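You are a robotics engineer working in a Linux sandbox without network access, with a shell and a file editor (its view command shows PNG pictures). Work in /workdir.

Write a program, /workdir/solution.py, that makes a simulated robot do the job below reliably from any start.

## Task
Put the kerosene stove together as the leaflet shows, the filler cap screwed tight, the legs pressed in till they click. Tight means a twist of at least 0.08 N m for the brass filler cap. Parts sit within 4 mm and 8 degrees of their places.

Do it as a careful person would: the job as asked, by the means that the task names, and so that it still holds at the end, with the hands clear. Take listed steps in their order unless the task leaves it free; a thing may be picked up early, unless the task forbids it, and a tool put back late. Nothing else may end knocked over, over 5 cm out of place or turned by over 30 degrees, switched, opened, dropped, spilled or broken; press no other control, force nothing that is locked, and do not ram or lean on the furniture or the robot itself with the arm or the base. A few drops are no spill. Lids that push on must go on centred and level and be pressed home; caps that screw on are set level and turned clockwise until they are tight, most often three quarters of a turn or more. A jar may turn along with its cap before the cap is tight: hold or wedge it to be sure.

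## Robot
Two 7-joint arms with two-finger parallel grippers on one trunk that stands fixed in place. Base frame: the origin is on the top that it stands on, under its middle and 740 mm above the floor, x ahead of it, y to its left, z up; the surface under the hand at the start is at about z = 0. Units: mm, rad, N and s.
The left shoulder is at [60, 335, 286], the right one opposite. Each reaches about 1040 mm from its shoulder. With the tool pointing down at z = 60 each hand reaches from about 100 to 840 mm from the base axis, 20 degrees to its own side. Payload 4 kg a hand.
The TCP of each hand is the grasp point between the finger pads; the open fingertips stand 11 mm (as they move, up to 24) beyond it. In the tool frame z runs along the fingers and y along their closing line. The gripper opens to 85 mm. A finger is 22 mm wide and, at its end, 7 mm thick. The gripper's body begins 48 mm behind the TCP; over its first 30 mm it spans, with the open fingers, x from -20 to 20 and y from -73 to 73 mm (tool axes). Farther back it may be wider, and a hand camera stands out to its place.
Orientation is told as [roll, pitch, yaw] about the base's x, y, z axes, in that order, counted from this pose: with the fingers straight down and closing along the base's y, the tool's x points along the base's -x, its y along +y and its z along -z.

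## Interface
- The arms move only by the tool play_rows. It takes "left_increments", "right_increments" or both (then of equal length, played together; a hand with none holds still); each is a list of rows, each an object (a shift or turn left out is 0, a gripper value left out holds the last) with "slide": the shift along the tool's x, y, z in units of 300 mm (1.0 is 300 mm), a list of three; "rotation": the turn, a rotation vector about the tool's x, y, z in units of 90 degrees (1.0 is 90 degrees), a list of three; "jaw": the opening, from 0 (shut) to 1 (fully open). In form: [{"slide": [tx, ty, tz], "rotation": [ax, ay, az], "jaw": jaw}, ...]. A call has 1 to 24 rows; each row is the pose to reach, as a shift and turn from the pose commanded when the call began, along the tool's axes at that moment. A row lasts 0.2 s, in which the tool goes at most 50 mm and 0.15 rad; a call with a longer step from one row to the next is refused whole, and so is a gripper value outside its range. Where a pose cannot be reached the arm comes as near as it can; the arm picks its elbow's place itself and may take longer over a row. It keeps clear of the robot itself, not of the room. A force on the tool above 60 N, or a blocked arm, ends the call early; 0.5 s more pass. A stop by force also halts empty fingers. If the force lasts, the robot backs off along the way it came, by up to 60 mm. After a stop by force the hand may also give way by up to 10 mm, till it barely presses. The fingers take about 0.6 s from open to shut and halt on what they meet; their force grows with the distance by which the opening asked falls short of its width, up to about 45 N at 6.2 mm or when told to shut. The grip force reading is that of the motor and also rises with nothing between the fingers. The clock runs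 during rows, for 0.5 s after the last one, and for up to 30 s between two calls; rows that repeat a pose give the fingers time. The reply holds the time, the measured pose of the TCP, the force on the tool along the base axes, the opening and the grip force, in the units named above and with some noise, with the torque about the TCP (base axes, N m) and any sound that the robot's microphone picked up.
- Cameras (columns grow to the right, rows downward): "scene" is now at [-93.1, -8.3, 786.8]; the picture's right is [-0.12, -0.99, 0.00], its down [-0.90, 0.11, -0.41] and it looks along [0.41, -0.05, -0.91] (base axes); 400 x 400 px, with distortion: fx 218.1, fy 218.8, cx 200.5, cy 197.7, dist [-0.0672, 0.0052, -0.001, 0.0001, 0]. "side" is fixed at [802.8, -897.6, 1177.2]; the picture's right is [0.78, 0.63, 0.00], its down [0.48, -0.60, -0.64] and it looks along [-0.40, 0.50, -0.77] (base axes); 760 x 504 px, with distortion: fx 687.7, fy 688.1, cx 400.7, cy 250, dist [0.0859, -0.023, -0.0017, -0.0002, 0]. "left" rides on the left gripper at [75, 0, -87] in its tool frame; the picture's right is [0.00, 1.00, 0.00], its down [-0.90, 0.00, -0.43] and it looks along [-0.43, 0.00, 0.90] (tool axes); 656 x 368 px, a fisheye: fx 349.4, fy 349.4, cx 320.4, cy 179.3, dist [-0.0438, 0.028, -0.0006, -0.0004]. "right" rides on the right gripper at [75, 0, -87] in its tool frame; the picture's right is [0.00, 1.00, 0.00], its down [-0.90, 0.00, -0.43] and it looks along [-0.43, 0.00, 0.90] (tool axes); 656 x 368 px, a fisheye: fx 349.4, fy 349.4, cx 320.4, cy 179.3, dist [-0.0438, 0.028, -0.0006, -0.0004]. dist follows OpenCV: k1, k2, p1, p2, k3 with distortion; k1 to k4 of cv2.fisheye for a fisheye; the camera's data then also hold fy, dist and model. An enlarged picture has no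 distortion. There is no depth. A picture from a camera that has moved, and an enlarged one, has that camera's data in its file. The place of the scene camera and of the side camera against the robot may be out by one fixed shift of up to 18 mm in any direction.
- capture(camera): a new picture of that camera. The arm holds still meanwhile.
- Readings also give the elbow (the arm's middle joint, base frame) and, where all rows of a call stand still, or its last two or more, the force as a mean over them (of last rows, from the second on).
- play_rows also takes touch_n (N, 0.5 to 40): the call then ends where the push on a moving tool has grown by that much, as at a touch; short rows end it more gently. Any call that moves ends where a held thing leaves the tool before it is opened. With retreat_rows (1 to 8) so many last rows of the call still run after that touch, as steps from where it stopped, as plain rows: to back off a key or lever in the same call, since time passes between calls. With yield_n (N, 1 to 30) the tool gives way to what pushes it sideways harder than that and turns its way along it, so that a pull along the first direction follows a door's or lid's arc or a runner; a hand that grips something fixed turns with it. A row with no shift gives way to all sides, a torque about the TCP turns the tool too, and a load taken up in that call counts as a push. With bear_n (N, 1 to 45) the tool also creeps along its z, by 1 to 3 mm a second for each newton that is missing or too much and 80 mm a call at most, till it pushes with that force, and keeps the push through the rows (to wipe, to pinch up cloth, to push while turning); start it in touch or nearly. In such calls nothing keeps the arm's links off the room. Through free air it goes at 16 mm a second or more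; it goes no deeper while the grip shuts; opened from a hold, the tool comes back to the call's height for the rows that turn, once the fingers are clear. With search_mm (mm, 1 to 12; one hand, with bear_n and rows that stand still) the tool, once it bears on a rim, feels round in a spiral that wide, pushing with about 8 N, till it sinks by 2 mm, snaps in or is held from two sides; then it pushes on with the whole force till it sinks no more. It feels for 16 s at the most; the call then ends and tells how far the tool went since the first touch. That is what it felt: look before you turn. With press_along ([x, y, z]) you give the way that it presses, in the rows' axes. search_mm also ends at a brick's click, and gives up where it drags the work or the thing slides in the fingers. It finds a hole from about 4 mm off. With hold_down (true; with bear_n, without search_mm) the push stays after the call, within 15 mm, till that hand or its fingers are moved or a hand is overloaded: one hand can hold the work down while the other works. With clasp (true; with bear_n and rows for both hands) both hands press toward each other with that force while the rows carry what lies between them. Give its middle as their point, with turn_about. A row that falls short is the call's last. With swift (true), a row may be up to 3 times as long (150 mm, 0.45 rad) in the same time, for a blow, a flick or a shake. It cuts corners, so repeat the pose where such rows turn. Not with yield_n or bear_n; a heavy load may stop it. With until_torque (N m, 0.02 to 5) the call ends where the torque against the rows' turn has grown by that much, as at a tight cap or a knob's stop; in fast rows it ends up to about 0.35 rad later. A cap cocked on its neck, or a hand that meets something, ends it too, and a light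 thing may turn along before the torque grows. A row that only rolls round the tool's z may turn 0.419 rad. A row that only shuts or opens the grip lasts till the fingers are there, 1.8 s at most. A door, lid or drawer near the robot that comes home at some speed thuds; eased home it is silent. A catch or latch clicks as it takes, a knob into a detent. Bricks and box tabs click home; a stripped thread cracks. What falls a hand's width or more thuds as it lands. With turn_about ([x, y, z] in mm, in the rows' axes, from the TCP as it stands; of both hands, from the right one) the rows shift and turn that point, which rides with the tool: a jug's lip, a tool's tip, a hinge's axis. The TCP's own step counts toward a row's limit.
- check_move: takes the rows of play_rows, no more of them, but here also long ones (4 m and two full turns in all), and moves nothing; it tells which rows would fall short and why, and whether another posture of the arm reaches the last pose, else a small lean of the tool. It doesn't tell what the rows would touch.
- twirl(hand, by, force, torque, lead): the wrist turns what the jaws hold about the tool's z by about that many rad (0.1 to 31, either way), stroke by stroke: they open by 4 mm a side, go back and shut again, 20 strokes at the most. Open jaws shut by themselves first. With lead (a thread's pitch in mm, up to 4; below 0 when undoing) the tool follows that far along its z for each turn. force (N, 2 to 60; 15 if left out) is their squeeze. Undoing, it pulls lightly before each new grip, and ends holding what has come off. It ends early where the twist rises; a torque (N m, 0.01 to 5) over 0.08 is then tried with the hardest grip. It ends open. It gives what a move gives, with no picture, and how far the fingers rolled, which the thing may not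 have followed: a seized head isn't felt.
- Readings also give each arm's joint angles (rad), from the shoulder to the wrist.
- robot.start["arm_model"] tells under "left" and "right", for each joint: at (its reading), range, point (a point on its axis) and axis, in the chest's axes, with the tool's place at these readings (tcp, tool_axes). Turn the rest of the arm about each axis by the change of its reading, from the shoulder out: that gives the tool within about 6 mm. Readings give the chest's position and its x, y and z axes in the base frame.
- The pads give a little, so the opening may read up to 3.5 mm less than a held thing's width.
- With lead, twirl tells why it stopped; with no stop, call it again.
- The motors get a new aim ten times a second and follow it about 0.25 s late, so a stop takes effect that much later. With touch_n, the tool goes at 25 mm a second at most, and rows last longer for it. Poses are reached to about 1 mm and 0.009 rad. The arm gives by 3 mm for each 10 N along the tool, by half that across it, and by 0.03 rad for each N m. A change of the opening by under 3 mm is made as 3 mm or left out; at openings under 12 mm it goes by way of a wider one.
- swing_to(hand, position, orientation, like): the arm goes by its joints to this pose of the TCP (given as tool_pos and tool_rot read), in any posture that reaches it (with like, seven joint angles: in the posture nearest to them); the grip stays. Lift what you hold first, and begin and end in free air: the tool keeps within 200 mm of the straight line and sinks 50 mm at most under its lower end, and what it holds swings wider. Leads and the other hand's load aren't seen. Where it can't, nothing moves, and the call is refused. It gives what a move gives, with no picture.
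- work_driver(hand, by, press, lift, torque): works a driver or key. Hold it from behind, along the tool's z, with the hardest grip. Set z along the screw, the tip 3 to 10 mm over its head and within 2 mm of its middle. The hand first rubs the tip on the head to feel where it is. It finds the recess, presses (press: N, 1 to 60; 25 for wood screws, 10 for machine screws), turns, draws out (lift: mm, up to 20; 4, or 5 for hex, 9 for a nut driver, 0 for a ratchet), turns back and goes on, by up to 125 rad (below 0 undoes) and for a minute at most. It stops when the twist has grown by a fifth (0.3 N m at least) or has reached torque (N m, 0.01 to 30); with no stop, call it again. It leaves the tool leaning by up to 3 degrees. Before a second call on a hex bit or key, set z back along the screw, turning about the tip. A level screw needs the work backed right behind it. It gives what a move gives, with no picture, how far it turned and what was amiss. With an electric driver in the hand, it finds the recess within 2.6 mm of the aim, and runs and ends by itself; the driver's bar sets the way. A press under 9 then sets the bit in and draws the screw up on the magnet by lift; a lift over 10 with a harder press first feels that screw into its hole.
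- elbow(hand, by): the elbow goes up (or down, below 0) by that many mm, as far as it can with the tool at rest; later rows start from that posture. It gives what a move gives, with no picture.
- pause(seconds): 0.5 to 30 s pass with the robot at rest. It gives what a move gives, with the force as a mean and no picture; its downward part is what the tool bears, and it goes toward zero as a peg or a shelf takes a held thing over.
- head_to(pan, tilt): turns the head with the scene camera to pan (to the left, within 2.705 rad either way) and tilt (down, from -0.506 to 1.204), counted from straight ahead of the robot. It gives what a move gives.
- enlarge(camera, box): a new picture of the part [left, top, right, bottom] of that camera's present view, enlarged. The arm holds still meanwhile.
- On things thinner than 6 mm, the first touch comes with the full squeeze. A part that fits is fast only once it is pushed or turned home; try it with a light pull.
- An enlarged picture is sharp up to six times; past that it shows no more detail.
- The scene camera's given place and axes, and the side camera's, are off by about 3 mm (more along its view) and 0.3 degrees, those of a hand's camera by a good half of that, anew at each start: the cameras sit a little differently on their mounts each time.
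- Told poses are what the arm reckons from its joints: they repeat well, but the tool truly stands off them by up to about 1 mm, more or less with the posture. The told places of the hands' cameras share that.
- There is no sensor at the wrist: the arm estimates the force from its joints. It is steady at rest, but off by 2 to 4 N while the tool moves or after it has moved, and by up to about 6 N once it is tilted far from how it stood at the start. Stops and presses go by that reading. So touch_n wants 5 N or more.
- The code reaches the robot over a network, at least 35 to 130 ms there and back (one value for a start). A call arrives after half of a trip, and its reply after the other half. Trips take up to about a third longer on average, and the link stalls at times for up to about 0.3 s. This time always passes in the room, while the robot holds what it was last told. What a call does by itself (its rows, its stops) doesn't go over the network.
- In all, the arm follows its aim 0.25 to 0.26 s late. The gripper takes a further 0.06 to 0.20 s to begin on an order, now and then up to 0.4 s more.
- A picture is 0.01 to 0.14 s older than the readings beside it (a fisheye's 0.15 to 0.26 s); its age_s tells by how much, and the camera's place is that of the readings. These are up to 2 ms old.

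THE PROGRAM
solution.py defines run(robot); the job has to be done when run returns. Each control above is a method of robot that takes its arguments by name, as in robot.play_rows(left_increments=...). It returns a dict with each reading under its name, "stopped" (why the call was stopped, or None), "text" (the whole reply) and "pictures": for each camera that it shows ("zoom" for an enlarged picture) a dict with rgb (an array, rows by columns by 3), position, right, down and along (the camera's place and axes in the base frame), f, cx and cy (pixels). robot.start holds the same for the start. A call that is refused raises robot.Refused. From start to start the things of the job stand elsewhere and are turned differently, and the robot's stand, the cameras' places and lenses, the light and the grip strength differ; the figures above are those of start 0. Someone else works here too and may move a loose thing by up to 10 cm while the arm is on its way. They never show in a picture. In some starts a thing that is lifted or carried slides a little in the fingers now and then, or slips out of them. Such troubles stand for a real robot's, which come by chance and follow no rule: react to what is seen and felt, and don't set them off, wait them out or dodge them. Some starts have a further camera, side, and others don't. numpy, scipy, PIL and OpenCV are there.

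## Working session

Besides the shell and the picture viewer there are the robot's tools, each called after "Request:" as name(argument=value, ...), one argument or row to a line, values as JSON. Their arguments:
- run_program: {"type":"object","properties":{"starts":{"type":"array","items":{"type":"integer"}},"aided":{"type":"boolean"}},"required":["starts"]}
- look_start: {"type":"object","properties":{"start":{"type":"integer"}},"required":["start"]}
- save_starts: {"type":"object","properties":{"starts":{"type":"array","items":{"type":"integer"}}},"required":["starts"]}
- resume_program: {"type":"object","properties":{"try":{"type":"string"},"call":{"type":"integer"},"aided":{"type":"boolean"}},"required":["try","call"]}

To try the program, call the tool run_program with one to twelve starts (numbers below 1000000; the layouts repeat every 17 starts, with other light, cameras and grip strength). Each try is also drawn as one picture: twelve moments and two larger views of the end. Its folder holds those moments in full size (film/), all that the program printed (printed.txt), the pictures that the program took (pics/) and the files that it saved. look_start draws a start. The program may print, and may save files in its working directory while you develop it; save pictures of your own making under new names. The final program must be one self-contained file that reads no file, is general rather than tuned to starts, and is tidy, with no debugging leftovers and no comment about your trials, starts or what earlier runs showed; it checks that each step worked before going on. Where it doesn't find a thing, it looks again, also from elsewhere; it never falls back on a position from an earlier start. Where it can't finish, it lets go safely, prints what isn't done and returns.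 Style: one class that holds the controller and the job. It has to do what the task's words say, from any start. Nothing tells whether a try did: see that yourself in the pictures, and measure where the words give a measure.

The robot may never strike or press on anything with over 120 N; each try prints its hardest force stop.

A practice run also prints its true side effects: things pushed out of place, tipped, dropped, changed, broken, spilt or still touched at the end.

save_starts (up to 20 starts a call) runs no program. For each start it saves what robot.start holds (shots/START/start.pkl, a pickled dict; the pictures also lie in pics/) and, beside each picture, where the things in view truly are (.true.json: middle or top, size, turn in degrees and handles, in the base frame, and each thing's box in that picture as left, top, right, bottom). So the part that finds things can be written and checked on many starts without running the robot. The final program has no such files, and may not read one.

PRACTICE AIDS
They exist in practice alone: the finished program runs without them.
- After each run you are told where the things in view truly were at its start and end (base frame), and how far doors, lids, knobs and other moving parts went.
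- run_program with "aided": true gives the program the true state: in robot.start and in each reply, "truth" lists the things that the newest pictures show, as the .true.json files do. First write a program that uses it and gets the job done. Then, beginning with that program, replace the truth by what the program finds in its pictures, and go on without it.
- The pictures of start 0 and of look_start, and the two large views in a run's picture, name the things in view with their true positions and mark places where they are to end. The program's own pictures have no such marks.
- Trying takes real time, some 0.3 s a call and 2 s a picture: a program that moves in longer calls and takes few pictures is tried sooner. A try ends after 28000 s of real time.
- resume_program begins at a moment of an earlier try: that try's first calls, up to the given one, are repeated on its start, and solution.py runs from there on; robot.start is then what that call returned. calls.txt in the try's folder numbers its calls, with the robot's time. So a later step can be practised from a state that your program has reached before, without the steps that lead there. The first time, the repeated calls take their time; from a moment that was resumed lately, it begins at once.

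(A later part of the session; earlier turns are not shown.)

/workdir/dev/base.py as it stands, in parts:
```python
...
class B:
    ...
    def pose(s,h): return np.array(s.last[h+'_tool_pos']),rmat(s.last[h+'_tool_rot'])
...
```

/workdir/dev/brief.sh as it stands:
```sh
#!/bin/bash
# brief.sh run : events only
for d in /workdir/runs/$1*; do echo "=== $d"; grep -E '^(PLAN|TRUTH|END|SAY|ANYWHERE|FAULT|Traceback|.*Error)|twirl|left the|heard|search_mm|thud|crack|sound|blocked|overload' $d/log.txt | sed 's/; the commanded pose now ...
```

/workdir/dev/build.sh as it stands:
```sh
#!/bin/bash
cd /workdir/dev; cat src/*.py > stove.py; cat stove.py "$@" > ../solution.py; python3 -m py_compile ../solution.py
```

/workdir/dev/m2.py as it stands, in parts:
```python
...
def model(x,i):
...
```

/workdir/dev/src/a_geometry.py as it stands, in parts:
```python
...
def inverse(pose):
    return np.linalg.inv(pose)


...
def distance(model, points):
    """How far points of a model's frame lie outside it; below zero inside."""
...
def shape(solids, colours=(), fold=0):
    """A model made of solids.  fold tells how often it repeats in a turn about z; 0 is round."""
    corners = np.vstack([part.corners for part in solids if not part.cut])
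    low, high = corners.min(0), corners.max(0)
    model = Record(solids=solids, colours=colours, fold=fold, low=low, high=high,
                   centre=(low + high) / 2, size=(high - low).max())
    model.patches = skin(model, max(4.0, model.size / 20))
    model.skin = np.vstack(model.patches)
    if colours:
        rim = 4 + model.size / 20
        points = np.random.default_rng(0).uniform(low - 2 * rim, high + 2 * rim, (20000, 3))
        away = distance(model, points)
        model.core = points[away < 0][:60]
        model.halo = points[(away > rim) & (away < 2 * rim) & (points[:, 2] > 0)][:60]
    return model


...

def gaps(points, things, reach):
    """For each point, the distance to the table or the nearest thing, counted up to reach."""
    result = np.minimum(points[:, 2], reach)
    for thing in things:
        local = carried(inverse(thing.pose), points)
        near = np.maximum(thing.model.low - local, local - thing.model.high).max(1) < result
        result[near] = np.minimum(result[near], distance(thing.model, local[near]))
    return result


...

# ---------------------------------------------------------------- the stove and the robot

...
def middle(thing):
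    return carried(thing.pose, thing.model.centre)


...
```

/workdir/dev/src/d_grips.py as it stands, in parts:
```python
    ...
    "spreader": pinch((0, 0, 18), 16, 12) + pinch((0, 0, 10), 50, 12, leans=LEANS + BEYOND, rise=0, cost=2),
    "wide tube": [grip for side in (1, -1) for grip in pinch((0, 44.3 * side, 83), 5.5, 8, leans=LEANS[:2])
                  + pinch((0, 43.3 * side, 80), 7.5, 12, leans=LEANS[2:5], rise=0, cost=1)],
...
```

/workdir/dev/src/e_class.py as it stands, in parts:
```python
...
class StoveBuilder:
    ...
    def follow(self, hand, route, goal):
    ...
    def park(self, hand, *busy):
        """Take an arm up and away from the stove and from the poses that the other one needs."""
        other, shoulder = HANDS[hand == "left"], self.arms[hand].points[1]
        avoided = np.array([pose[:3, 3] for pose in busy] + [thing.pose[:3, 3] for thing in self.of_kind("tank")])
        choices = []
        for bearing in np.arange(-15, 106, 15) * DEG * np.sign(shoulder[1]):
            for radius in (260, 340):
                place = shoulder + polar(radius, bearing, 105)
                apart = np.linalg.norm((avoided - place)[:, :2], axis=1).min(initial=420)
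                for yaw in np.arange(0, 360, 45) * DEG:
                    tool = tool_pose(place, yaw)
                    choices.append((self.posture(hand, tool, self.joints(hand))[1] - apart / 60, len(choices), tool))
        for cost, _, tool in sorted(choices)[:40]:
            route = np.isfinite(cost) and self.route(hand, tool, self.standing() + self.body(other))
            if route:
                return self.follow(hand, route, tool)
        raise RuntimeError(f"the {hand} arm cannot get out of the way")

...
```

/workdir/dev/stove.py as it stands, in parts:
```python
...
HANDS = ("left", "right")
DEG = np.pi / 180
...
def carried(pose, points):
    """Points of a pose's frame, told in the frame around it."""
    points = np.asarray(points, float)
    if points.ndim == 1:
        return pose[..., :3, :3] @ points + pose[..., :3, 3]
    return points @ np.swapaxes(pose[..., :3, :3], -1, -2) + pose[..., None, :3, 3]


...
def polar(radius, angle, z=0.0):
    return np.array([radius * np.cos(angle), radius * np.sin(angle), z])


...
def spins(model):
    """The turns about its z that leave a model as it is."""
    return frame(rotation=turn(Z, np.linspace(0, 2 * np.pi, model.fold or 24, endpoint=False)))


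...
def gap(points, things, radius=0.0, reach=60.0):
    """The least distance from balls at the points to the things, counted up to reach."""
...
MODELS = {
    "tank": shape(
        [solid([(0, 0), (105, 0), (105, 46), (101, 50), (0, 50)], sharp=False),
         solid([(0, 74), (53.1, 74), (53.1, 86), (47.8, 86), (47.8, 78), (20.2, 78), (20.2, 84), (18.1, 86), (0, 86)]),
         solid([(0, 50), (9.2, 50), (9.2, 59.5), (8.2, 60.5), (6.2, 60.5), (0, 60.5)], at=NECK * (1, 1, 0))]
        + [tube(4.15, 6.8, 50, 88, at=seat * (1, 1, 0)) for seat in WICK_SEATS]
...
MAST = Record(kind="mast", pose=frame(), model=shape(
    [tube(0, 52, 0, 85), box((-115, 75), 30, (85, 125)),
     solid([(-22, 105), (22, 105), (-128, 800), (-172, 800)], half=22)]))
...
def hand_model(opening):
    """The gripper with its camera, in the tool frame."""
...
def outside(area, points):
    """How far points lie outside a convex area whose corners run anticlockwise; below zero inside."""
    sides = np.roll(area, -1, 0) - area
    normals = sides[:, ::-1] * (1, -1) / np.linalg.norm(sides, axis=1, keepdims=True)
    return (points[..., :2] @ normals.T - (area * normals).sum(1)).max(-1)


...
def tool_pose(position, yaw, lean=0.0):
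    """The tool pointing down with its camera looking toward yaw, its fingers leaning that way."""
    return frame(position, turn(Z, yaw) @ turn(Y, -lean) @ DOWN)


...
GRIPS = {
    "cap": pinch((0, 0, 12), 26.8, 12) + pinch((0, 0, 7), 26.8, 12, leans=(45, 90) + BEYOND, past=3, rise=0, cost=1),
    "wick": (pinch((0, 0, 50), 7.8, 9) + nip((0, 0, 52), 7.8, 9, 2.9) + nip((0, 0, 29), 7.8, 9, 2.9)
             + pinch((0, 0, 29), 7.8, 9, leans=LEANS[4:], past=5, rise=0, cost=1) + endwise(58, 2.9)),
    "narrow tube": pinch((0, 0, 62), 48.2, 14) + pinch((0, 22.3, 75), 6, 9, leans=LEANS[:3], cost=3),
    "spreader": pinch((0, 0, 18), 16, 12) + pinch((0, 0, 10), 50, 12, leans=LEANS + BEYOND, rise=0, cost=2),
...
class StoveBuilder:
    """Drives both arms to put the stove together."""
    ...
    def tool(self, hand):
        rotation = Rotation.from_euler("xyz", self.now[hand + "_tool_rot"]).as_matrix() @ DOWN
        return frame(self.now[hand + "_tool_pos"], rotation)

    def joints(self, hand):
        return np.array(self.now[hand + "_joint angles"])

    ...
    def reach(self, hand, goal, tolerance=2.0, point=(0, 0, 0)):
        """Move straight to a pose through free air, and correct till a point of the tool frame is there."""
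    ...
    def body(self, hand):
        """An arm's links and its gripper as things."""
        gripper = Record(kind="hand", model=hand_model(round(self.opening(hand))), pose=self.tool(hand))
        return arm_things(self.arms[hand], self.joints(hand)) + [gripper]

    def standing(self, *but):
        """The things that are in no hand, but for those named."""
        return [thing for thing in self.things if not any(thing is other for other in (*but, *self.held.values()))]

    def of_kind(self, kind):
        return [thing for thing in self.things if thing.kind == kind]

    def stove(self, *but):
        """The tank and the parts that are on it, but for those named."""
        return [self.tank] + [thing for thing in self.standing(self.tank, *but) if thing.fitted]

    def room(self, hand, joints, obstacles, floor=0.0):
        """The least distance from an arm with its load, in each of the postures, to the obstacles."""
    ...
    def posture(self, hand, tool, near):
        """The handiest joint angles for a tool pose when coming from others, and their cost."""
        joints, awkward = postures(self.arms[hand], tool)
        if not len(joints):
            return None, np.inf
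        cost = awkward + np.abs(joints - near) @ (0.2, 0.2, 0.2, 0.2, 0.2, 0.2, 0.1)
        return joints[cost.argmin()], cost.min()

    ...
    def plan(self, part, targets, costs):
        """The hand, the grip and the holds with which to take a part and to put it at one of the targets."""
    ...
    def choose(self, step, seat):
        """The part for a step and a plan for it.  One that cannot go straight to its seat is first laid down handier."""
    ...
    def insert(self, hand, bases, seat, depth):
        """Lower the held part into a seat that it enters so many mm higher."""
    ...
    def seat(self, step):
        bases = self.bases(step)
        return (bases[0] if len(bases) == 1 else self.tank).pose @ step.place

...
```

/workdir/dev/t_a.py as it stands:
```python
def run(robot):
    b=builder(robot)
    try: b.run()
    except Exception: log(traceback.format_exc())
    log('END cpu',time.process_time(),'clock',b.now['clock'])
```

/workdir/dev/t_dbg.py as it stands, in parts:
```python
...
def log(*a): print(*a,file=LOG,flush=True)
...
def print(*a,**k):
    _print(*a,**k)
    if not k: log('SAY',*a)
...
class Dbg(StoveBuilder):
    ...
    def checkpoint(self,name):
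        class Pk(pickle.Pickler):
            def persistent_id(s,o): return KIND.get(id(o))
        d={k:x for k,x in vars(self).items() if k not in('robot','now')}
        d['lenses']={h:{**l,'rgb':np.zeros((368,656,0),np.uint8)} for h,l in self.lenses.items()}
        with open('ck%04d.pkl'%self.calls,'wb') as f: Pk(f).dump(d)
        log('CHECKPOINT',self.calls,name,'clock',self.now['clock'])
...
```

```bash
cd /workdir/dev; ./brief.sh 019 220; grep -n -B12 -m1 'SAY the left' /workdir/runs/019_start1/log.txt | cut -c1-250
```

```text
=== /workdir/runs/019_start1
PLAN cap [ 40.66 220.23   9.  ] 1 ('right', np.float64(2.5), 7, 'tilts', 0, 0) 0.4s
TRUTH [('brass filler cap', [206.0, -113.0, 65.0], -165.0, 0)] mine [ 207.33 -112.86   64.92]
  #136 262.4 twirl l [207.1, -111.3, 83.7] [0.002, 0.005, 3.105] w 40.5 {'by': 0.5, 'force': 40, 'torque': 0.1, 'lead': 3.0}  fingers rolled: 0.017 | strokes: 3 | stopped: the twist at the wrist rose to the torque asked 
TRUTH [('brass filler cap', [206.0, -112.0, 59.0], -162.0, 0)] mine [ 207.1  -110.25   58.92]
PLAN wick [190.99  29.43  33.  ] 2 ('right', np.float64(10.7), 7, 'tilts', 0, 0) 9.7s
TRUTH [('stiff wick', [322.0, -96.0, 79.0], -106.0, 0)] mine [323.13 -96.85  78.82]
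PLAN wick [151.18  25.52  33.  ] 2 ('right', np.float64(10.1), 7, 'tilts', 0, 0) 9.2s
TRUTH [('stiff wick', [293.0, -78.0, 79.0], -106.0, 0)] mine [293.9  -78.59  78.84]
PLAN wick [187.08  69.24  33.  ] 2 ('right', np.float64(10.3), 7, 'tilts', 0, 0) 9.6s
TRUTH [('stiff wick', [263.0, -95.0, 79.0], -106.0, 0)] mine [265.04 -95.95  78.87]
PLAN wick [147.27  65.33  33.  ] 2 ('right', np.float64(10.6), 7, 'tilts', 0, 0) 8.9s
TRUTH [('stiff wick', [263.0, -130.0, 79.0], -120.0, 0)] mine [ 264.01 -130.04   78.88]
PLAN wick [183.18 109.05  33.  ] 2 ('right', np.float64(10.7), 7, 'tilts', 0, 0) 9.3s
TRUTH [('stiff wick', [292.0, -147.0, 79.0], -122.0, 0)] mine [ 293.83 -148.12   78.85]
PLAN wick [143.37 105.14  33.  ] 2 ('right', np.float64(10.4), 7, 'tilts', 0, 0) 8.9s
TRUTH [('stiff wick', [321.0, -130.0, 79.0], -120.0, 0)] mine [ 323.29 -130.94   78.83]
PLAN narrow tube [547.31  -2.21  40.  ] 1 ('left', np.float64(0.7), 7, 'tilts', 0, 0) 0.2s
TRUTH [('narrow flame tube', [292.0, -114.0, 119.0], -29.0, 0)] mine [ 292.08 -113.19  117.85]
PLAN spreader [262.97 203.06  12.5 ] 1 ('right', np.float64(2.9), 7, 'tilts', 0, 0) 0.8s
SAY the left arm cannot get out of the way
PLAN spreader [262.97 203.06  12.5 ] 1 ('right', np.float64(2.9), 7, 'tilts', 0, 0) 0.8s
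SAY the left arm cannot get out of the way
PLAN spreader [262.97 203.06  12.5 ] 1 ('right', np.float64(2.9), 7, 'tilts', 0, 0) 0.7s
SAY the left arm cannot get out of the way
PLAN spreader [262.97 203.06  12.5 ] 1 ('right', np.float64(2.9), 7, 'tilts', 0, 0) 0.6s
SAY the left arm cannot get out of the way
PLAN spreader [262.97 203.06  12.5 ] 1 ('right', np.float64(2.9), 7, 'tilts', 0, 0) 0.6s
SAY the left arm cannot get out of the way
PLAN spreader [262.97 203.06  12.5 ] 1 ('right', np.float64(2.9), 7, 'tilts', 0, 0) 0.6s
SAY the left arm cannot get out of the way
PLAN spreader [262.97 203.06  12.5 ] 1 ('right', np.float64(2.9), 7, 'tilts', 0, 0) 0.6s
SAY the left arm cannot get out of the way
PLAN spreader [262.97 203.06  12.5 ] 1 ('right', np.float64(2.9), 7, 'tilts', 0, 0) 0.5s
SAY the left arm cannot get out of the way
SAY giving up on the spreader
SAY Not done: spreader, wide tube, leg, leg, leg, ring, rest, rest, rest
END cpu 971.706320666 clock 660.3
=== /workdir/runs/019_start5
PLAN cap [114.22 390.33   9.  ] 1 ('left', np.float64(11.4), 4, 'tilts', 45, 45) 0.8s
TRUTH [('brass filler cap', [206.0, 99.0, 65.0], -42.0, 0)] mine [205.2   99.21  65.13]
  #148 270.4 twirl r [205.7, 99.3, 78.1] [-0.004, 0.002, -0.051] w 40.3 {'by': 0.5, 'force': 40, 'torque': 0.1, 'lead': 3.0}  fingers rolled: 0.017 | strokes: 2 | stopped: the twist at the wrist rose to the torque asked 
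TRUTH [('brass filler cap', [205.0, 99.0, 59.0], -38.0, 0)] mine [203.41  99.54  59.13]
PLAN wick [271.99 274.19  33.  ] 2 ('right', np.float64(10.7), 7, 'tilts', 0, 0) 7.5s
TRUTH [('stiff wick', [320.0, 116.0, 79.0], -76.0, 0)] mine [319.45 116.87  79.04]
PLAN wick [308.63 290.22  33.  ] 2 ('right', np.float64(10.3), 7, 'tilts', 0, 0) 8.9s
TRUTH [('stiff wick', [291.0, 133.0, 79.0], -75.0, 0)] mine [289.88 135.16  79.07]
PLAN wick [255.95 310.83  33.  ] 2 ('right', np.float64(10.3), 7, 'tilts', 0, 0) 7.4s
TRUTH [('stiff wick', [261.0, 116.0, 79.0], -75.0, 0)] mine [260.38 117.25  79.09]
PLAN wick [292.6  326.87  33.  ] 2 ('right', np.float64(12.4), 6, 'tilts', 15, 15) 9.3s
TRUTH [('stiff wick', [261.0, 82.0, 79.0], -75.0, 0)] mine [260.31  82.13  79.09]
PLAN wick [239.92 347.48  33.  ] 2 ('right', np.float64(12.6), 6, 'tilts', 15, 15) 8.8s
TRUTH [('stiff wick', [291.0, 66.0, 79.0], -76.0, 0)] mine [289.63  65.91  79.06]
PLAN wick [276.57 363.51  33.  ] 2 ('right', np.float64(12.6), 6, 'tilts', 15, 15) 9.2s
TRUTH [('stiff wick', [320.0, 82.0, 79.0], -75.0, 0)] mine [319.6   82.87  79.04]
PLAN narrow tube [442.68 307.62  40.  ] 1 ('left', np.float64(1.0), 7, 'tilts', 0, 0) 0.1s
TRUTH [('narrow flame tube', [291.0, 99.0, 119.0], 18.0, 0)] mine [291.02  98.72 118.07]
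PLAN spreader [510.86 498.05  12.5 ] 1 ('left', np.float64(2.7), 7, 'tilts', 0, 0) 0.6s
TRUTH [('brass flame spreader', [291.0, 98.0, 165.0], 50.0, 0)] mine [291.26  98.57 164.57]
PLAN wide tube [573.55 388.68  44.  ] 1 None 10.1s
PLAN wide tube [573.55 388.68  44.  ] 16 ('left', np.float64(0.6), 1, 'tilts', 0, 0) 0.1s
PLAN wide tube [478.12 226.45  44.  ] 1 None 14.8s
PLAN wide tube [478.12 226.45  44.  ] 16 ('left', np.float64(0.1), 1, 'tilts', 0, 0) 0.2s
PLAN wide tube [478.12 251.45  44.  ] 1 None 14.4s
PLAN wide tube [478.12 251.45  44.  ] 16 ('left', np.float64(0.1), 1, 'tilts', 0, 0) 0.2s
PLAN wide tube [478.12 226.45  44.  ] 1 None 15.3s
PLAN wide tube [478.12 226.45  44.  ] 16 ('left', np.float64(0.1), 1, 'tilts', 0, 0) 0.2s
PLAN wide tube [478.12 251.45  44.  ] 1 None 13.9s
PLAN wide tube [478.12 251.45  44.  ] 16 ('left', np.float64(0.1), 1, 'tilts', 0, 0) 0.2s
PLAN wide tube [478.12 226.45  44.  ] 1 None 13.9s
PLAN wide tube [478.12 226.45  44.  ] 16 ('left', np.float64(0.1), 1, 'tilts', 0, 0) 0.2s
PLAN wide tube [478.12 251.45  44.  ] 1 None 14.0s
PLAN wide tube [478.12 251.45  44.  ] 16 ('left', np.float64(0.1), 1, 'tilts', 0, 0) 0.2s
PLAN wide tube [478.12 226.45  44.  ] 1 None 13.9s
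PLAN wide tube [478.12 226.45  44.  ] 16 ('left', np.float64(0.1), 1, 'tilts', 0, 0) 0.2s
SAY giving up on the wide tube
SAY Not done: wide tube, leg, leg, leg, ring, rest, rest, rest
END cpu 219.046142051 clock 903.9
395-  #314 548.1 play_ l [292.7, -112.3, 202.1] [0.002, 0.002, 2.615] F [-0.1, 0.0, -0.6] w 48.0   
396-  #315 549.1 play_ l [292.0, -112.8, 164.7] [0.002, 0.004, 2.613] F [0.5, -0.3, -1.1] w 48.0   
397-  #316 553.0 play_ l [292.0, -112.9, 154.0] [0.004, 0.004, 2.613] F [0.2, -0.1, 1.8] w 48.0 {'touch_n': 7}  stopped in row 14 (left hand): the force on the tool changed by as much as was asked; the commanded pose now lies on the row's line, as fa
398-  #317 554.8 play_ l [291.9, -112.9, 154.0] [0.004, 0.004, 2.613] F [0.3, -0.2, 1.3] w 62.9   
399-  #318 556.4 play_ l [291.7, -112.6, 198.4] [0.004, 0.004, 2.613] F [-0.4, 0.0, -1.3] w 62.9   
400-RELEASED narrow tube [ 292.24 -112.42   78.08] [ -0.34  -0.09 149.62]
401-  view 65 left zoom 2.4
402-  fit None [65] s=0.48 at [ 292.88 -112.04   54.28] moved [0.43 0.2  0.43] [0.   0.   0.13]
403-  fit narrow tube [65] s=0.79 at [ 292.09 -113.11   77.33] moved [-0.38 -0.87 -0.52] [ 0.12 -0.07 -0.  ]
404-TRUTH [('narrow flame tube', [292.0, -114.0, 119.0], -29.0, 0)] mine [ 292.08 -113.19  117.85]
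405-CHECKPOINT 321 step 8 spreader try 1 clock 557.5
406-PLAN spreader [262.97 203.06  12.5 ] 1 ('right', np.float64(2.9), 7, 'tilts', 0, 0) 0.8s
407:SAY the left arm cannot get out of the way
```

```bash
cd /workdir/dev; cat > off.py <<'E'
"""offline: load a checkpoint with the readings of the last view"""
import sys,pickle,glob,time,re
sys.path.insert(0,'/workdir/dev')
from stove import *
import stove
np.set_printoptions(precision=2,suppress=True,linewidth=200)
class Un(pickle.Unpickler):
    def persistent_load(s,k): return MODELS[k]
def load(run,call):
    d=glob.glob('/workdir/runs/%s*'%run)[0]
    b=StoveBuilder.__new__(StoveBuilder); vars(b).update(Un(open(d+'/ck%04d.pkl'%call,'rb')).load())
    b.dir=d
    if not hasattr(b,'now'): b.now=pickle.load(open(d+'/v%03d.pkl'%b.n,'rb'))['now']
    return b
def view(b,n):
    v=Record(**pickle.load(open(b.dir+'/v%03d.pkl'%n,'rb'))); v.rgb=cv2.imdecode(v.png,1); v.cache={}
    old=b.now; b.now=v.now; v.robot=[MAST,*b.body(HANDS[v.hand=='left']),*[b.body(v.hand)[k] for k in (0,1,4)]]; b.now=old
    return v
E
sed -i "s/d={k:x for k,x in vars(self).items() if k not in('robot','now')}/d={k:x for k,x in vars(self).items() if k not in('robot','now')}; d['now']={k:x for k,x in self.now.items() if k not in('pictures','text')}/" t_dbg.py
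grep CHECK /workdir/runs/019_start5/log.txt | sed -n 10,11p
cat > x1.py <<'E'
from off import *
b=load('019_start1',321)
hand='left'
print(b.tool('left')[:3,3],b.joints('left'),b.tool('right')[:3,3],b.joints('right'))
obs=b.standing()+b.body('right')
print('room',b.room(hand,b.joints(hand),obs),'floor',b.floor)
for o in obs: print(o.kind,round(b.room(hand,b.joints(hand),[o]),1),end='; ')
E
python3 x1.py; sed -n '/def hold/,/def plan/p' src_016/f_parts.py
```

```text
CHECKPOINT 361 step 9 wide tube try 1 clock 613.4
CHECKPOINT 375 step 9 wide tube try 2 clock 647.6
[ 291.6 -112.6  197.9] [ 1.07  0.54 -0.02  1.49  0.01  1.11 -0.57] [ 300.5 -575.9  390.7] [-0.75  0.07  0.05  1.52  0.    1.55 -1.55]
room 23.566111610560053 floor 0.0
leg block 60.0; leg 60.0; leg 60.0; leg 60.0; wick block 60.0; wick 60.0; wick 60.0; wick 60.0; wick 60.0; wick 60.0; wick 60.0; narrow tube 23.6; ring 60.0; wide tube 60.0; spreader 60.0; cap 60.0; leaflet 60.0; rest 60.0; rest 60.0; rest 60.0; tank 60.0; arm 60.0; arm 60.0; arm 60.0; arm 60.0; hand 60.0;     def holds(self, hand, part, pose, grip, near):
        """The ways to hold a part at a pose by a grip that are in reach and touch nothing, the handiest first."""
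        others, choices = self.standing(part), []
        fingers = hand_model(round(grip.width + grip.spare)).skin
        fixed = [MAST, *(self.body(side)[0] for side in HANDS)]
        for spin in spins(part.model):
            tool = pose @ spin @ grip.tool
            joints, cost = self.posture(hand, tool, near)
            if joints is None or self.posture(hand, shifted(tool, 110 * Z), joints)[0] is None:
                continue
            points, (balls, radii) = carried(tool, fingers), arm_balls(forward(self.arms[hand], joints)[0])
            free = min(gap(points, others, reach=12), gap(points, fixed) - 8, points[:, 2].min() + 8,
                       gap(balls[:, 6:], [MAST, *others], radii[6:]) - 10)
            if free > 1 and points[:, 2].min() > 0.5:
                foot = carried(pose, sole(part.model)) + 12 * Z
                cost += (12 - free) / 4 + 4 * hidden(foot, self.eye(hand, tool)[:3, 3], others).mean()
                choices.append(Record(cost=cost, tool=tool, joints=joints, pose=pose @ spin))
        return sorted(choices, key=lambda choice: choice.cost)

    def plan(self, part, seat):
```

```bash
cd /workdir/dev; cat > x1.py <<'E'
from off import *
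b=load('019_start1',321)
hand='left'
obs=b.standing()+b.body('right')
step=b.steps[8]; seat=b.seat(step); part,plan=b.choose(step,seat)
busy=(plan.take.tool,plan.put.tool)
shoulder=b.arms[hand].points[1]
avoided = np.array([pose[:3, 3] for pose in busy] + [thing.pose[:3, 3] for thing in b.of_kind("tank")])
choices=[]
for bearing in np.arange(-15, 106, 15) * DEG * np.sign(shoulder[1]):
    for radius in (260, 340):
        place = shoulder + polar(radius, bearing, 105)
        apart = np.linalg.norm((avoided - place)[:, :2], axis=1).min(initial=420)
        for yaw in np.arange(0, 360, 45) * DEG:
            tool = tool_pose(place, yaw)
            choices.append((b.posture(hand, tool, b.joints(hand))[1] - apart / 60, len(choices), tool))
print(b.table)
for cost,_,tool in sorted(choices)[:100:4]:
    j=b.posture(hand,tool,b.joints(hand))[0]
    print(round(cost,2),tool[:3,3],j,round(b.room(hand,j,obs),1),outside(b.table,tool[:3,3]))
b=load('019_start5',361)
step=b.steps[9]; seat=b.seat(step); part=b.of_kind('wide tube')[0]
for t in b.stove(): print(t.kind,t.pose[:3,3]-b.tank.pose[:3,3])
for gi,grip in enumerate(GRIPS['wide tube']):
    r=[]
    for sp in spins(part.model)[::3]:
        tool=seat@sp@grip.tool
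        f=carried(tool,hand_model(round(grip.width+grip.spare)).skin); s=carried(tool,hand_model(round(grip.width)).skin)
        sw=f+np.array([0,12,30,60])[:,None,None]*Z
        r.append((round(gap(s,b.standing(part)),1),round(gap(sw,b.standing(part)),1),round(gap(sw,[Record(model=part.model,pose=seat)]),1)))
    print(gi,np.array(r).T.tolist())
E
python3 x1.py
```

```text
[[-112.32 -748.07]
 [ 765.3  -754.53]
 [ 774.55  502.53]
 [-103.06  508.99]]
-6.37 [230.12 629.8  390.9 ] [-1.06  0.07  0.    1.51 -0.    1.55 -0.51] -113.4 123.2624288873584
-6.28 [148.12 663.77 390.9 ] [-1.32  0.07  0.    1.51 -0.    1.55 -1.04] -129.0 156.62379520149068
-6.22 [ 60.12 675.35 390.9 ] [-1.57  0.07 -0.    1.51  0.    1.55  0.  ] -157.7 167.56068243463847
-6.18 [ 60.12 595.35 390.9 ] [-1.58 -0.12  0.    1.7   0.    1.56 -0.78] -59.9 87.56285158333628
-6.14 [ 60.12 595.35 390.9 ] [-1.58 -0.12 -0.    1.7  -0.    1.56  0.01] -77.7 87.56285158333628
-6.14 [230.12 629.8  390.9 ] [-1.06  0.07  0.    1.52 -0.    1.55  1.84] -59.0 123.2624288873584
-6.07 [ -7.17 586.49 390.9 ] [-1.83 -0.12  0.    1.7   0.    1.56 -1.31] -40.8 78.20826368314272
-6.06 [-27.88 663.77 390.9 ] [-1.83  0.07 -0.    1.51  0.    1.55  1.05] -127.1 155.32775979592395
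-6.02 [ 60.12 595.35 390.9 ] [-1.58 -0.12 -0.    1.7  -0.    1.56 -2.35] -34.5 87.56285158333628
-5.99 [ 60.12 595.35 390.9 ] [-1.58 -0.12  0.    1.7   0.    1.56  1.58] -50.1 87.56285158333628
-5.92 [127.41 586.49 390.9 ] [-1.32 -0.12  0.    1.7   0.    1.56  0.53] -51.0 79.19934958151737
-5.9 [127.41 586.49 390.9 ] [-1.32 -0.12  0.    1.7   0.    1.56 -1.82] -41.8 79.19934958151737
-5.76 [127.41 586.49 390.9 ] [-1.32 -0.12 -0.    1.7  -0.    1.56  2.1 ] -14.9 79.19934958151737
-5.54 [300.54 575.77 390.9 ] [-0.8   0.07 -0.    1.52  0.    1.55  0.8 ] -32.3 69.75010547428553
-5.38 [300.54 575.77 390.9 ] [-0.8   0.07  0.    1.52 -0.    1.55  2.37] -15.8 69.75010547428553
-5.3 [190.12 560.52 390.9 ] [-1.06 -0.12  0.    1.7   0.    1.56  0.28] -25.4 53.68771651776922
-5.22 [190.12 560.52 390.9 ] [-1.06 -0.12 -0.    1.7  -0.    1.56  1.06] -16.2 53.68771651776922
-4.71 [354.57 505.35 390.9 ] [-0.54  0.07  0.    1.52 -0.    1.55 -0.24] 28.5 -0.2663986304227137
-4.61 [243.97 519.2  390.9 ] [-0.8  -0.12  0.    1.7   0.    1.56 -0.77] -2.9 12.766528025419234
-4.54 [354.57 505.35 390.9 ] [-0.54  0.07 -0.    1.52  0.    1.55 -2.6 ] 37.7 -0.2663986304227137
-4.48 [354.57 505.35 390.9 ] [-0.54  0.07  0.    1.52 -0.    1.55  2.11] 54.2 -0.2663986304227137
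-4.34 [243.97 519.2  390.9 ] [-0.8  -0.12  0.    1.7   0.    1.56  2.38] 41.2 12.766528025419234
-3.74 [285.29 465.35 390.9 ] [-0.55 -0.12  0.    1.7   0.    1.56 -1.02] 50.7 -40.775504525240024
-3.67 [354.57 505.35 390.9 ] [-0.54  0.07  0.    1.52 -0.    1.55  2.9 ] 53.3 -0.2663986304227137
-3.59 [388.54 423.35 390.9 ] [-0.28  0.06 -0.    1.52  0.    1.55  1.07] 60.0 -82.01557437977448
tank [0. 0. 0.]
cap [-86.61  -0.65  50.07]
narrow tube [ 0.6  -0.43 78.  ]
spreader [  1.08  -0.44 152.  ]
wick [ -0.32 -33.51  50.  ]
wick [ 29.62 -16.47  49.98]
wick [-29.76  17.48  50.02]
wick [-29.64 -17.47  50.02]
wick [29.13 17.31 49.98]
wick [-0.5  35.38 50.  ]
0 [[2.9, 3.4, 3.4, 2.8, 2.1, 1.5, 1.5, 2.1], [-0.4, -0.2, -0.2, -0.2, -0.6, -0.8, -0.8, -0.8], [3.8, 3.8, 3.8, 3.8, 3.8, 3.8, 3.8, 3.8]]
1 [[2.8, 3.2, 3.2, 2.6, 1.8, 1.4, 1.4, 2.0], [0.0, 0.0, 0.0, 0.0, 0.0, 0.0, 0.0, 0.0], [4.2, 4.2, 4.2, 4.2, 4.2, 4.2, 4.2, 4.2]]
2 [[3.0, 3.4, 3.4, 2.8, 2.1, 1.5, 1.7, 2.3], [-0.2, 0.0, -0.2, -0.4, -0.8, -0.8, -0.8, -0.4], [3.8, 3.8, 3.8, 3.8, 3.8, 3.8, 3.8, 3.8]]
3 [[0.8, 1.2, 1.2, 0.6, -0.2, -0.6, -0.6, 0.0], [-1.6, -1.4, -1.4, -1.5, -1.6, -2.0, -2.0, -1.6], [-1.9, -1.9, -1.9, -1.9, -1.9, -1.9, -1.9, -1.9]]
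4 [[0.8, 1.2, 1.2, 0.6, -0.2, -0.6, -0.6, 0.0], [-1.4, -1.4, -1.4, -1.4, -1.7, -2.1, -2.1, -1.5], [1.9, 1.9, 1.9, 1.9, 1.9, 1.9, 1.9, 1.9]]
5 [[0.8, 1.2, 1.2, 0.6, 0.0, -0.6, -0.6, 0.0], [-1.5, -1.4, -1.4, -1.6, -1.7, -2.1, -2.1, -1.8], [5.6, 5.6, 5.6, 5.6, 5.6, 5.6, 5.6, 5.6]]
6 [[0.8, 1.2, 1.2, 0.6, -0.2, -0.6, -0.6, 0.0], [-1.6, -1.4, -1.4, -1.5, -1.8, -2.1, -2.1, -1.6], [5.6, 5.6, 5.6, 5.6, 5.6, 5.6, 5.6, 5.6]]
7 [[0.8, 1.2, 1.2, 0.6, -0.2, -0.6, -0.6, 0.0], [-1.4, -1.4, -1.4, -1.2, -1.7, -2.1, -2.1, -1.5], [1.9, 1.9, 1.9, 1.9, 1.9, 1.9, 1.9, 1.9]]
8 [[0.8, 1.2, 1.2, 0.6, 0.0, -0.6, -0.6, 0.0], [-1.5, -1.4, -1.4, -1.6, -1.6, -2.0, -2.0, -1.6], [-1.9, -1.9, -1.9, -1.9, -1.9, -1.9, -1.9, -1.9]]
9 [[2.1, 1.5, 1.7, 2.3, 3.0, 3.4, 3.4, 2.8], [-0.8, -0.8, -0.8, -0.4, -0.2, 0.0, -0.2, -0.4], [3.8, 3.8, 3.8, 3.8, 3.8, 3.8, 3.8, 3.8]]
10 [[1.8, 1.4, 1.4, 2.0, 2.8, 3.2, 3.2, 2.6], [0.0, 0.0, 0.0, 0.0, 0.0, 0.0, 0.0, 0.0], [4.2, 4.2, 4.2, 4.2, 4.2, 4.2, 4.2, 4.2]]
11 [[2.1, 1.5, 1.5, 2.1, 2.9, 3.4, 3.4, 2.8], [-0.6, -0.8, -0.8, -0.8, -0.4, -0.2, -0.2, -0.2], [3.8, 3.8, 3.8, 3.8, 3.8, 3.8, 3.8, 3.8]]
12 [[0.0, -0.6, -0.6, 0.0, 0.8, 1.2, 1.2, 0.6], [-1.6, -2.0, -2.0, -1.6, -1.5, -1.4, -1.4, -1.6], [-1.9, -1.9, -1.9, -1.9, -1.9, -1.9, -1.9, -1.9]]
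13 [[-0.2, -0.6, -0.6, 0.0, 0.8, 1.2, 1.2, 0.6], [-1.7, -2.1, -2.1, -1.5, -1.4, -1.4, -1.4, -1.2], [1.9, 1.9, 1.9, 1.9, 1.9, 1.9, 1.9, 1.9]]
14 [[-0.2, -0.6, -0.6, 0.0, 0.8, 1.2, 1.2, 0.6], [-1.8, -2.1, -2.1, -1.6, -1.6, -1.4, -1.4, -1.5], [5.6, 5.6, 5.6, 5.6, 5.6, 5.6, 5.6, 5.6]]
15 [[0.0, -0.6, -0.6, 0.0, 0.8, 1.2, 1.2, 0.6], [-1.7, -2.1, -2.1, -1.8, -1.5, -1.4, -1.4, -1.6], [5.6, 5.6, 5.6, 5.6, 5.6, 5.6, 5.6, 5.6]]
16 [[-0.2, -0.6, -0.6, 0.0, 0.8, 1.2, 1.2, 0.6], [-1.7, -2.1, -2.1, -1.5, -1.4, -1.4, -1.4, -1.4], [1.9, 1.9, 1.9, 1.9, 1.9, 1.9, 1.9, 1.9]]
17 [[-0.2, -0.6, -0.6, 0.0, 0.8, 1.2, 1.2, 0.6], [-1.6, -2.0, -2.0, -1.6, -1.6, -1.4, -1.4, -1.5], [-1.9, -1.9, -1.9, -1.9, -1.9, -1.9, -1.9, -1.9]]
```

```bash
cd /workdir/dev; python3 - <<'E'
p='src/e_class.py'; s=open(p).read()
old=s[s.index('        choices = []\n        for bearing in np.arange(-15'):s.index('        raise RuntimeError(f"the {hand} arm cannot get out')]
new='''        obstacles, choices = self.standing() + self.body(other), []
        for bearing in np.arange(-30, 106, 15) * DEG * np.sign(shoulder[1]):
            for radius in (260, 340):
                place = shoulder + polar(radius, bearing, 105)
                apart = np.linalg.norm((avoided - place)[:, :2], axis=1).min(initial=420)
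                for yaw in np.arange(0, 360, 45) * DEG:
                    tool = tool_pose(place, yaw)
                    joints, cost = self.posture(hand, tool, self.joints(hand))
                    if joints is not None and self.room(hand, joints, obstacles) > 15:
                        choices.append((cost - apart / 60, len(choices), tool))
        for _, _, tool in sorted(choices)[:15]:
            route = self.route(hand, tool, obstacles)
            if route:
                return self.follow(hand, route, tool)
'''
s=s.replace(old,new); open(p,'w').write(s)
p='src/d_grips.py'; s=open(p).read()
s=s.replace('(0, 44.3 * side, 83)','(0, 44.3 * side, 84.5)'); open(p,'w').write(s)
E
./build.sh t_dbg.py t_a.py; grep CHECK /workdir/runs/019_start5/log.txt | sed -n 2,3p; cat > x1.py <<'E'
from off import *
import cProfile,pstats
b=load('019_start5',361)
step=b.steps[9]; seat=b.seat(step); part,plan=b.choose(step,seat); print(plan.aside,plan.cost)
import re
c=int(re.findall(r'CHECKPOINT (\d+) step 1 ',open(b.dir+'/log.txt').read())[0])
b=load('019_start5',c)
step=b.steps[1]; seat=b.seat(step)
cProfile.run('part,plan=b.choose(step,seat)','/tmp/p'); pstats.Stats('/tmp/p').sort_stats('cumtime').print_stats(14)
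E
python3 x1.py | cut -c1-150
```

```text
CHECKPOINT 153 step 1 wick try 1 clock 273.3
CHECKPOINT 179 step 2 wick try 1 clock 316.5
False 4.5711952129381785
Mon Dec 28 03:18:01 2026    /tmp/p

         4478897 function calls in 8.676 seconds

   Ordered by: cumulative time
   List reduced from 200 to 14 due to restriction <14>

   ncalls  tottime  percall  cumtime  percall filename:lineno(function)
        1    0.000    0.000    8.676    8.676 {built-in method builtins.exec}
        1    0.000    0.000    8.676    8.676 <string>:1(<module>)
        1    0.000    0.000    8.676    8.676 /workdir/dev/stove.py:1500(choose)
        1    0.001    0.001    8.676    8.676 /workdir/dev/stove.py:1467(plan)
       19    0.005    0.000    8.672    0.456 /workdir/dev/stove.py:1416(hold)
      355    0.014    0.000    8.056    0.023 /workdir/dev/stove.py:1437(vet)
     1943    1.047    0.001    5.515    0.003 /workdir/dev/stove.py:254(gap)
      471    0.022    0.000    4.810    0.010 /workdir/dev/stove.py:1447(room_along)
   105880    3.322    0.000    3.322    0.000 {method 'reduce' of 'numpy.ufunc' objects}
    38933    0.016    0.000    3.260    0.000 {method 'max' of 'numpy.ndarray' objects}
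      351    0.129    0.000    1.360    0.004 /workdir/dev/stove.py:224(hidden)
     3120    0.039    0.000    1.143    0.000 /workdir/dev/stove.py:121(distance)
    32317    0.488    0.000    1.096    0.000 /workdir/dev/stove.py:107(solid_distance)
```

```bash
cd /workdir/dev; python3 - <<'E'
p='src/a_geometry.py'; s=open(p).read()
old=s[s.index('def gaps(points'):s.index('# ---------------------------------------------------------------- the stove and the robot')]
new='''def box_distance(model, points):
    """A quick lower bound of how far points of a model's frame lie outside it."""
    x, y, z = (np.abs(points - model.centre) - (model.high - model.centre)).T
    return np.maximum(np.maximum(x, y), z)


def gaps(points, things, reach):
    """For each point, the distance to the table or the nearest thing, counted up to reach."""
    result = np.minimum(points[:, 2], reach)
    for thing in things:
        local = carried(inverse(thing.pose), points)
        near = box_distance(thing.model, local) < result
        result[near] = np.minimum(result[near], distance(thing.model, local[near]))
    return result


def gap(points, things, radius=0.0, reach=60.0):
    """The least distance from balls at the points to the things, counted up to reach."""
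    radius = np.broadcast_to(radius, points.shape[:-1]).ravel()
    points, least = points.reshape(-1, 3), reach
    low, high = points.min(0) - radius.max(), points.max(0) + radius.max()
    for thing in things:
        centre = middle(thing)
        if np.linalg.norm(centre - np.clip(centre, low, high)) < thing.model.radius + max(least, 0):
            local = carried(inverse(thing.pose), points)
            near = box_distance(thing.model, local) - radius < least
            if near.any():
                least = min(least, (distance(thing.model, local[near]) - radius[near]).min())
    return least


'''
s=s.replace(old,new)
s=s.replace('''centre=(low + high) / 2, size=(high - low).max())''','''centre=(low + high) / 2, size=(high - low).max(), radius=np.linalg.norm(high - low) / 2)''')
open(p,'w').write(s)
E
./build.sh t_dbg.py t_a.py; python3 x1.py | cut -c1-150 | head -20
```

```text
False 4.5711952129381785
Mon Dec 28 03:18:19 2026    /tmp/p

         4270677 function calls in 4.808 seconds

   Ordered by: cumulative time
   List reduced from 201 to 14 due to restriction <14>

   ncalls  tottime  percall  cumtime  percall filename:lineno(function)
        1    0.000    0.000    4.808    4.808 {built-in method builtins.exec}
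        1    0.000    0.000    4.808    4.808 <string>:1(<module>)
        1    0.000    0.000    4.808    4.808 /workdir/dev/stove.py:1509(choose)
        1    0.001    0.001    4.808    4.808 /workdir/dev/stove.py:1476(plan)
       19    0.005    0.000    4.804    0.253 /workdir/dev/stove.py:1425(hold)
      355    0.014    0.000    4.174    0.012 /workdir/dev/stove.py:1446(vet)
      471    0.023    0.000    1.635    0.003 /workdir/dev/stove.py:1456(room_along)
     1943    0.109    0.000    1.594    0.001 /workdir/dev/stove.py:260(gap)
      351    0.133    0.000    1.394    0.004 /workdir/dev/stove.py:224(hidden)
     3120    0.039    0.000    1.165    0.000 /workdir/dev/stove.py:121(distance)
    32317    0.497    0.000    1.118    0.000 /workdir/dev/stove.py:107(solid_distance)
```

Request:
run_program(
  starts=[1,5,6,10],
  aided=true,
)

```text
start 1: the program ran to its end; ended at 1107 s after 625 calls; force stops 1, the hardest at 63 N; side effects: none; picture: runs/020_start1/film.png
truly, at the start (base frame, mm): stiff wick middle [139.0, 103.0, 33.0], turned -84.0 degrees; stiff wick middle [179.0, 107.0, 33.0], turned -84.0 degrees; stiff wick middle [143.0, 64.0, 33.0], turned -84.0 degrees; stiff wick middle [183.0, 68.0, 33.0], turned -84.0 degrees; stiff wick middle [147.0, 24.0, 33.0], turned -84.0 degrees; stiff wick middle [187.0, 28.0, 33.0], turned -84.0 degrees; narrow flame tube middle [542.0, -4.0, 40.0], turned 2.0 degrees; brass flame spreader middle [266.0, 200.0, 13.0], turned 157.0 degrees; wide flame tube middle [392.0, 159.0, 44.0], turned -120.0 degrees; stove top ring middle [377.0, -348.0, 8.0], turned -90.0 degrees; iron pot rest middle [131.0, -476.0, 15.0], turned -8.0 degrees; iron pot rest middle [195.0,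 -562.0, 15.0], turned -132.0 degrees; iron pot rest middle [314.0, -585.0, 15.0], turned 49.0 degrees; brass filler cap middle [43.0, 215.0, 9.0], turned 166.0 degrees; stove leg middle [136.0, -270.0, 74.0], turned -56.0 degrees; stove leg middle [161.0, -307.0, 74.0], turned -56.0 degrees
truly, at the end (base frame, mm): stiff wick middle [322.0, -130.0, 79.0], turned -135.0 degrees; stiff wick middle [293.0, -146.0, 79.0], turned -120.0 degrees; stiff wick middle [263.0, -129.0, 79.0], turned -120.0 degrees; stiff wick middle [263.0, -95.0, 79.0], turned -105.0 degrees; stiff wick middle [293.0, -78.0, 79.0], turned -120.0 degrees; stiff wick middle [322.0, -95.0, 79.0], turned -106.0 degrees; narrow flame tube middle [293.0, -113.0, 119.0], turned -29.0 degrees; brass flame spreader middle [293.0, -112.0, 165.0], turned 126.0 degrees; wide flame tube middle [293.0, -112.0, 123.0], turned -62.0 degrees; stove top ring middle [377.0, -348.0, 8.0], turned -90.0 degrees; iron pot rest middle [131.0, -476.0, 15.0], turned -8.0 degrees; iron pot rest middle [195.0, -562.0, 15.0], turned -132.0 degrees; iron pot rest middle [314.0, -585.0, 15.0], turned 49.0 degrees; brass filler cap middle [206.0, -112.0, 59.0], turned -161.0 degrees; stove leg middle [255.0, -47.0, 120.0], turned -114.0 degrees; stove leg middle [367.0, -113.0, 120.0], turned -77.0 degrees
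the leg does not go in
the leg is not where it was
a place cannot be looked at
a place cannot be looked at
a place cannot be looked at
a place cannot be looked at
a place cannot be looked at
a place cannot be looked at
a place cannot be looked at
the leg is not where it was
the left arm cannot get out of the way
swing_to was refused: it found no way there; nothing moved
swing_to was refused: it found no way there; nothing moved
swing_to was refused: it found no way there; nothing moved
swing_to was refused: it found no way there; nothing moved
swing_to was refused: it found no way there; nothing moved
swing_to was refused: it found no way there; nothing moved
swing_to was refused: it found no way there; nothing moved
swing_to was refused: it found no way there; nothing moved
giving up on the leg
Not done: leg, ring, rest, rest, rest

start 5: the program ran to its end; ended at 1031 s after 641 calls; force stops 0; side effects: none; picture: runs/020_start5/film.png
truly, at the start (base frame, mm): stiff wick middle [241.0, 346.0, 33.0], turned -66.0 degrees; stiff wick middle [278.0, 362.0, 33.0], turned -66.0 degrees; stiff wick middle [257.0, 309.0, 33.0], turned -66.0 degrees; stiff wick middle [293.0, 325.0, 33.0], turned -66.0 degrees; stiff wick middle [273.0, 273.0, 33.0], turned -66.0 degrees; stiff wick middle [309.0, 289.0, 33.0], turned -66.0 degrees; narrow flame tube middle [443.0, 310.0, 40.0], turned 64.0 degrees; brass flame spreader middle [512.0, 500.0, 13.0], turned 110.0 degrees; wide flame tube middle [574.0, 391.0, 44.0], turned 22.0 degrees; stove top ring middle [377.0, -136.0, 8.0], turned -90.0 degrees; iron pot rest middle [338.0, -389.0, 15.0], turned -149.0 degrees; iron pot rest middle [203.0, -238.0, 15.0], turned -95.0 degrees; iron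 pot rest middle [256.0, -324.0, 15.0], turned 81.0 degrees; brass filler cap middle [115.0, 393.0, 9.0], turned 3.0 degrees; stove leg middle [184.0, -48.0, 74.0], turned -83.0 degrees; stove leg middle [190.0, -93.0, 74.0], turned -83.0 degrees
truly, at the end (base frame, mm): stiff wick middle [289.0, 65.0, 79.0], turned -75.0 degrees; stiff wick middle [319.0, 82.0, 79.0], turned -75.0 degrees; stiff wick middle [261.0, 116.0, 79.0], turned -75.0 degrees; stiff wick middle [260.0, 82.0, 79.0], turned -75.0 degrees; stiff wick middle [319.0, 116.0, 79.0], turned -74.0 degrees; stiff wick middle [290.0, 133.0, 79.0], turned -75.0 degrees; narrow flame tube middle [291.0, 98.0, 119.0], turned 16.0 degrees; brass flame spreader middle [290.0, 98.0, 165.0], turned 35.0 degrees; wide flame tube middle [290.0, 98.0, 123.0], turned -24.0 degrees; stove top ring middle [290.0, 99.0, 184.0], turned 29.0 degrees; iron pot rest middle [320.0, 46.0, 197.0], turned -61.0 degrees; iron pot rest middle [321.0, 151.0, 197.0], turned 60.0 degrees; iron pot rest middle [230.0, 99.0, 197.0], turned 179.0 degrees; brass filler cap middle [204.0, 98.0, 59.0], turned -38.0 degrees; stove leg middle [365.0, 99.0, 120.0], turned -134.0 degrees; stove leg middle [252.0, 163.0, 120.0], turned 73.0 degrees
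the spreader is not where it was
The stove is together.

start 6: the program ran to its end; ended at 338 s after 194 calls; force stops 0; side effects: none; picture: runs/020_start6/film.png
truly, at the start (base frame, mm): stiff wick middle [164.0, 323.0, 33.0], turned -125.0 degrees; stiff wick middle [196.0, 300.0, 33.0], turned -125.0 degrees; stiff wick middle [141.0, 291.0, 33.0], turned -125.0 degrees; stiff wick middle [173.0, 268.0, 33.0], turned -125.0 degrees; stiff wick middle [118.0, 258.0, 33.0], turned -125.0 degrees; stiff wick middle [150.0, 235.0, 33.0], turned -125.0 degrees; narrow flame tube middle [384.0, 289.0, 40.0], turned -144.0 degrees; brass flame spreader middle [41.0, 431.0, 13.0], turned -43.0 degrees; wide flame tube middle [363.0, 406.0, 44.0], turned 55.0 degrees; stove top ring middle [341.0, -101.0, 8.0], turned -90.0 degrees; iron pot rest middle [177.0, -323.0, 15.0], turned 141.0 degrees; iron pot rest middle [29.0, -106.0, 15.0], turned -41.0 degrees; iron pot rest middle [121.0, -211.0, 15.0], turned -66.0 degrees; brass filler cap middle [138.0, 520.0, 9.0], turned -96.0 degrees; stove leg middle [146.0, 23.0, 74.0], turned -119.0 degrees; stove leg middle [124.0, -17.0, 74.0], turned -119.0 degrees
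truly, at the end (base frame, mm): stiff wick middle [164.0, 323.0, 33.0], turned -125.0 degrees; stiff wick middle [196.0, 300.0, 33.0], turned -125.0 degrees; stiff wick middle [141.0, 291.0, 33.0], turned -125.0 degrees; stiff wick middle [173.0, 268.0, 33.0], turned -125.0 degrees; stiff wick middle [118.0, 258.0, 33.0], turned -125.0 degrees; stiff wick middle [150.0, 235.0, 33.0], turned -125.0 degrees; narrow flame tube middle [384.0, 289.0, 40.0], turned -144.0 degrees; brass flame spreader middle [41.0, 431.0, 13.0], turned -43.0 degrees; wide flame tube middle [363.0, 406.0, 44.0], turned 55.0 degrees; stove top ring middle [341.0, -101.0, 8.0], turned -90.0 degrees; iron pot rest middle [177.0, -323.0, 15.0], turned 141.0 degrees; iron pot rest middle [29.0, -106.0, 15.0], turned -41.0 degrees; iron pot rest middle [121.0, -211.0, 15.0], turned -66.0 degrees; brass filler cap middle [170.0, 135.0, 59.0], turned 173.0 degrees; stove leg middle [146.0, 23.0, 74.0], turned -119.0 degrees; stove leg middle [124.0, -17.0, 74.0], turned -119.0 degrees
swing_to was refused: it found no way there; nothing moved
swing_to was refused: it found no way there; nothing moved
swing_to was refused: it found no way there; nothing moved
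swing_to was refused: it found no way there; nothing moved
swing_to was refused: it found no way there; nothing moved
swing_to was refused: it found no way there; nothing moved
swing_to was refused: it found no way there; nothing moved
swing_to was refused: it found no way there; nothing moved
giving up on the wick
Not done: wick, wick, wick, wick, wick, wick, narrow tube, spreader, wide tube, leg, leg, leg, ring, rest, rest, rest

start 10: the program ran to its end; ended at 1050 s after 643 calls; force stops 0; side effects: none; picture: runs/020_start10/film.png
truly, at the start (base frame, mm): stiff wick middle [113.0, -4.0, 33.0], turned -82.0 degrees; stiff wick middle [152.0, 2.0, 33.0], turned -82.0 degrees; stiff wick middle [118.0, -44.0, 33.0], turned -82.0 degrees; stiff wick middle [158.0, -38.0, 33.0], turned -82.0 degrees; stiff wick middle [124.0, -83.0, 33.0], turned -82.0 degrees; stiff wick middle [163.0, -78.0, 33.0], turned -82.0 degrees; narrow flame tube middle [466.0, -88.0, 40.0], turned 52.0 degrees; brass flame spreader middle [269.0, 146.0, 13.0], turned -49.0 degrees; wide flame tube middle [388.0, 84.0, 44.0], turned -77.0 degrees; stove top ring middle [377.0, -419.0, 8.0], turned -90.0 degrees; iron pot rest middle [284.0, -571.0, 15.0], turned 108.0 degrees; iron pot rest middle [32.0, -421.0, 15.0], turned 152.0 degrees; iron pot rest middle [249.0, -624.0, 15.0], turned 85.0 degrees; brass filler cap middle [50.0, 86.0, 9.0], turned -71.0 degrees; stove leg middle [206.0, -350.0, 74.0], turned -71.0 degrees; stove leg middle [220.0, -393.0, 74.0], turned -71.0 degrees
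truly, at the end (base frame, mm): stiff wick middle [321.0, -201.0, 79.0], turned -60.0 degrees; stiff wick middle [292.0, -218.0, 79.0], turned -75.0 degrees; stiff wick middle [263.0, -200.0, 79.0], turned -75.0 degrees; stiff wick middle [292.0, -150.0, 79.0], turned -75.0 degrees; stiff wick middle [263.0, -167.0, 79.0], turned -60.0 degrees; stiff wick middle [322.0, -167.0, 79.0], turned -61.0 degrees; narrow flame tube middle [292.0, -185.0, 119.0], turned 36.0 degrees; brass flame spreader middle [291.0, -185.0, 165.0], turned -79.0 degrees; wide flame tube middle [293.0, -184.0, 123.0], turned -15.0 degrees; stove top ring middle [293.0, -184.0, 184.0], turned -91.0 degrees; iron pot rest middle [232.0, -182.0, 197.0], turned 179.0 degrees; iron pot rest middle [324.0, -133.0, 197.0], turned 59.0 degrees; iron pot rest middle [322.0, -238.0, 197.0], turned -61.0 degrees; brass filler cap middle [207.0, -183.0, 59.0], turned -103.0 degrees; stove leg middle [368.0, -185.0, 120.0], turned -134.0 degrees; stove leg middle [256.0, -119.0, 120.0], turned -60.0 degrees
a place cannot be looked at
The stove is together.
```

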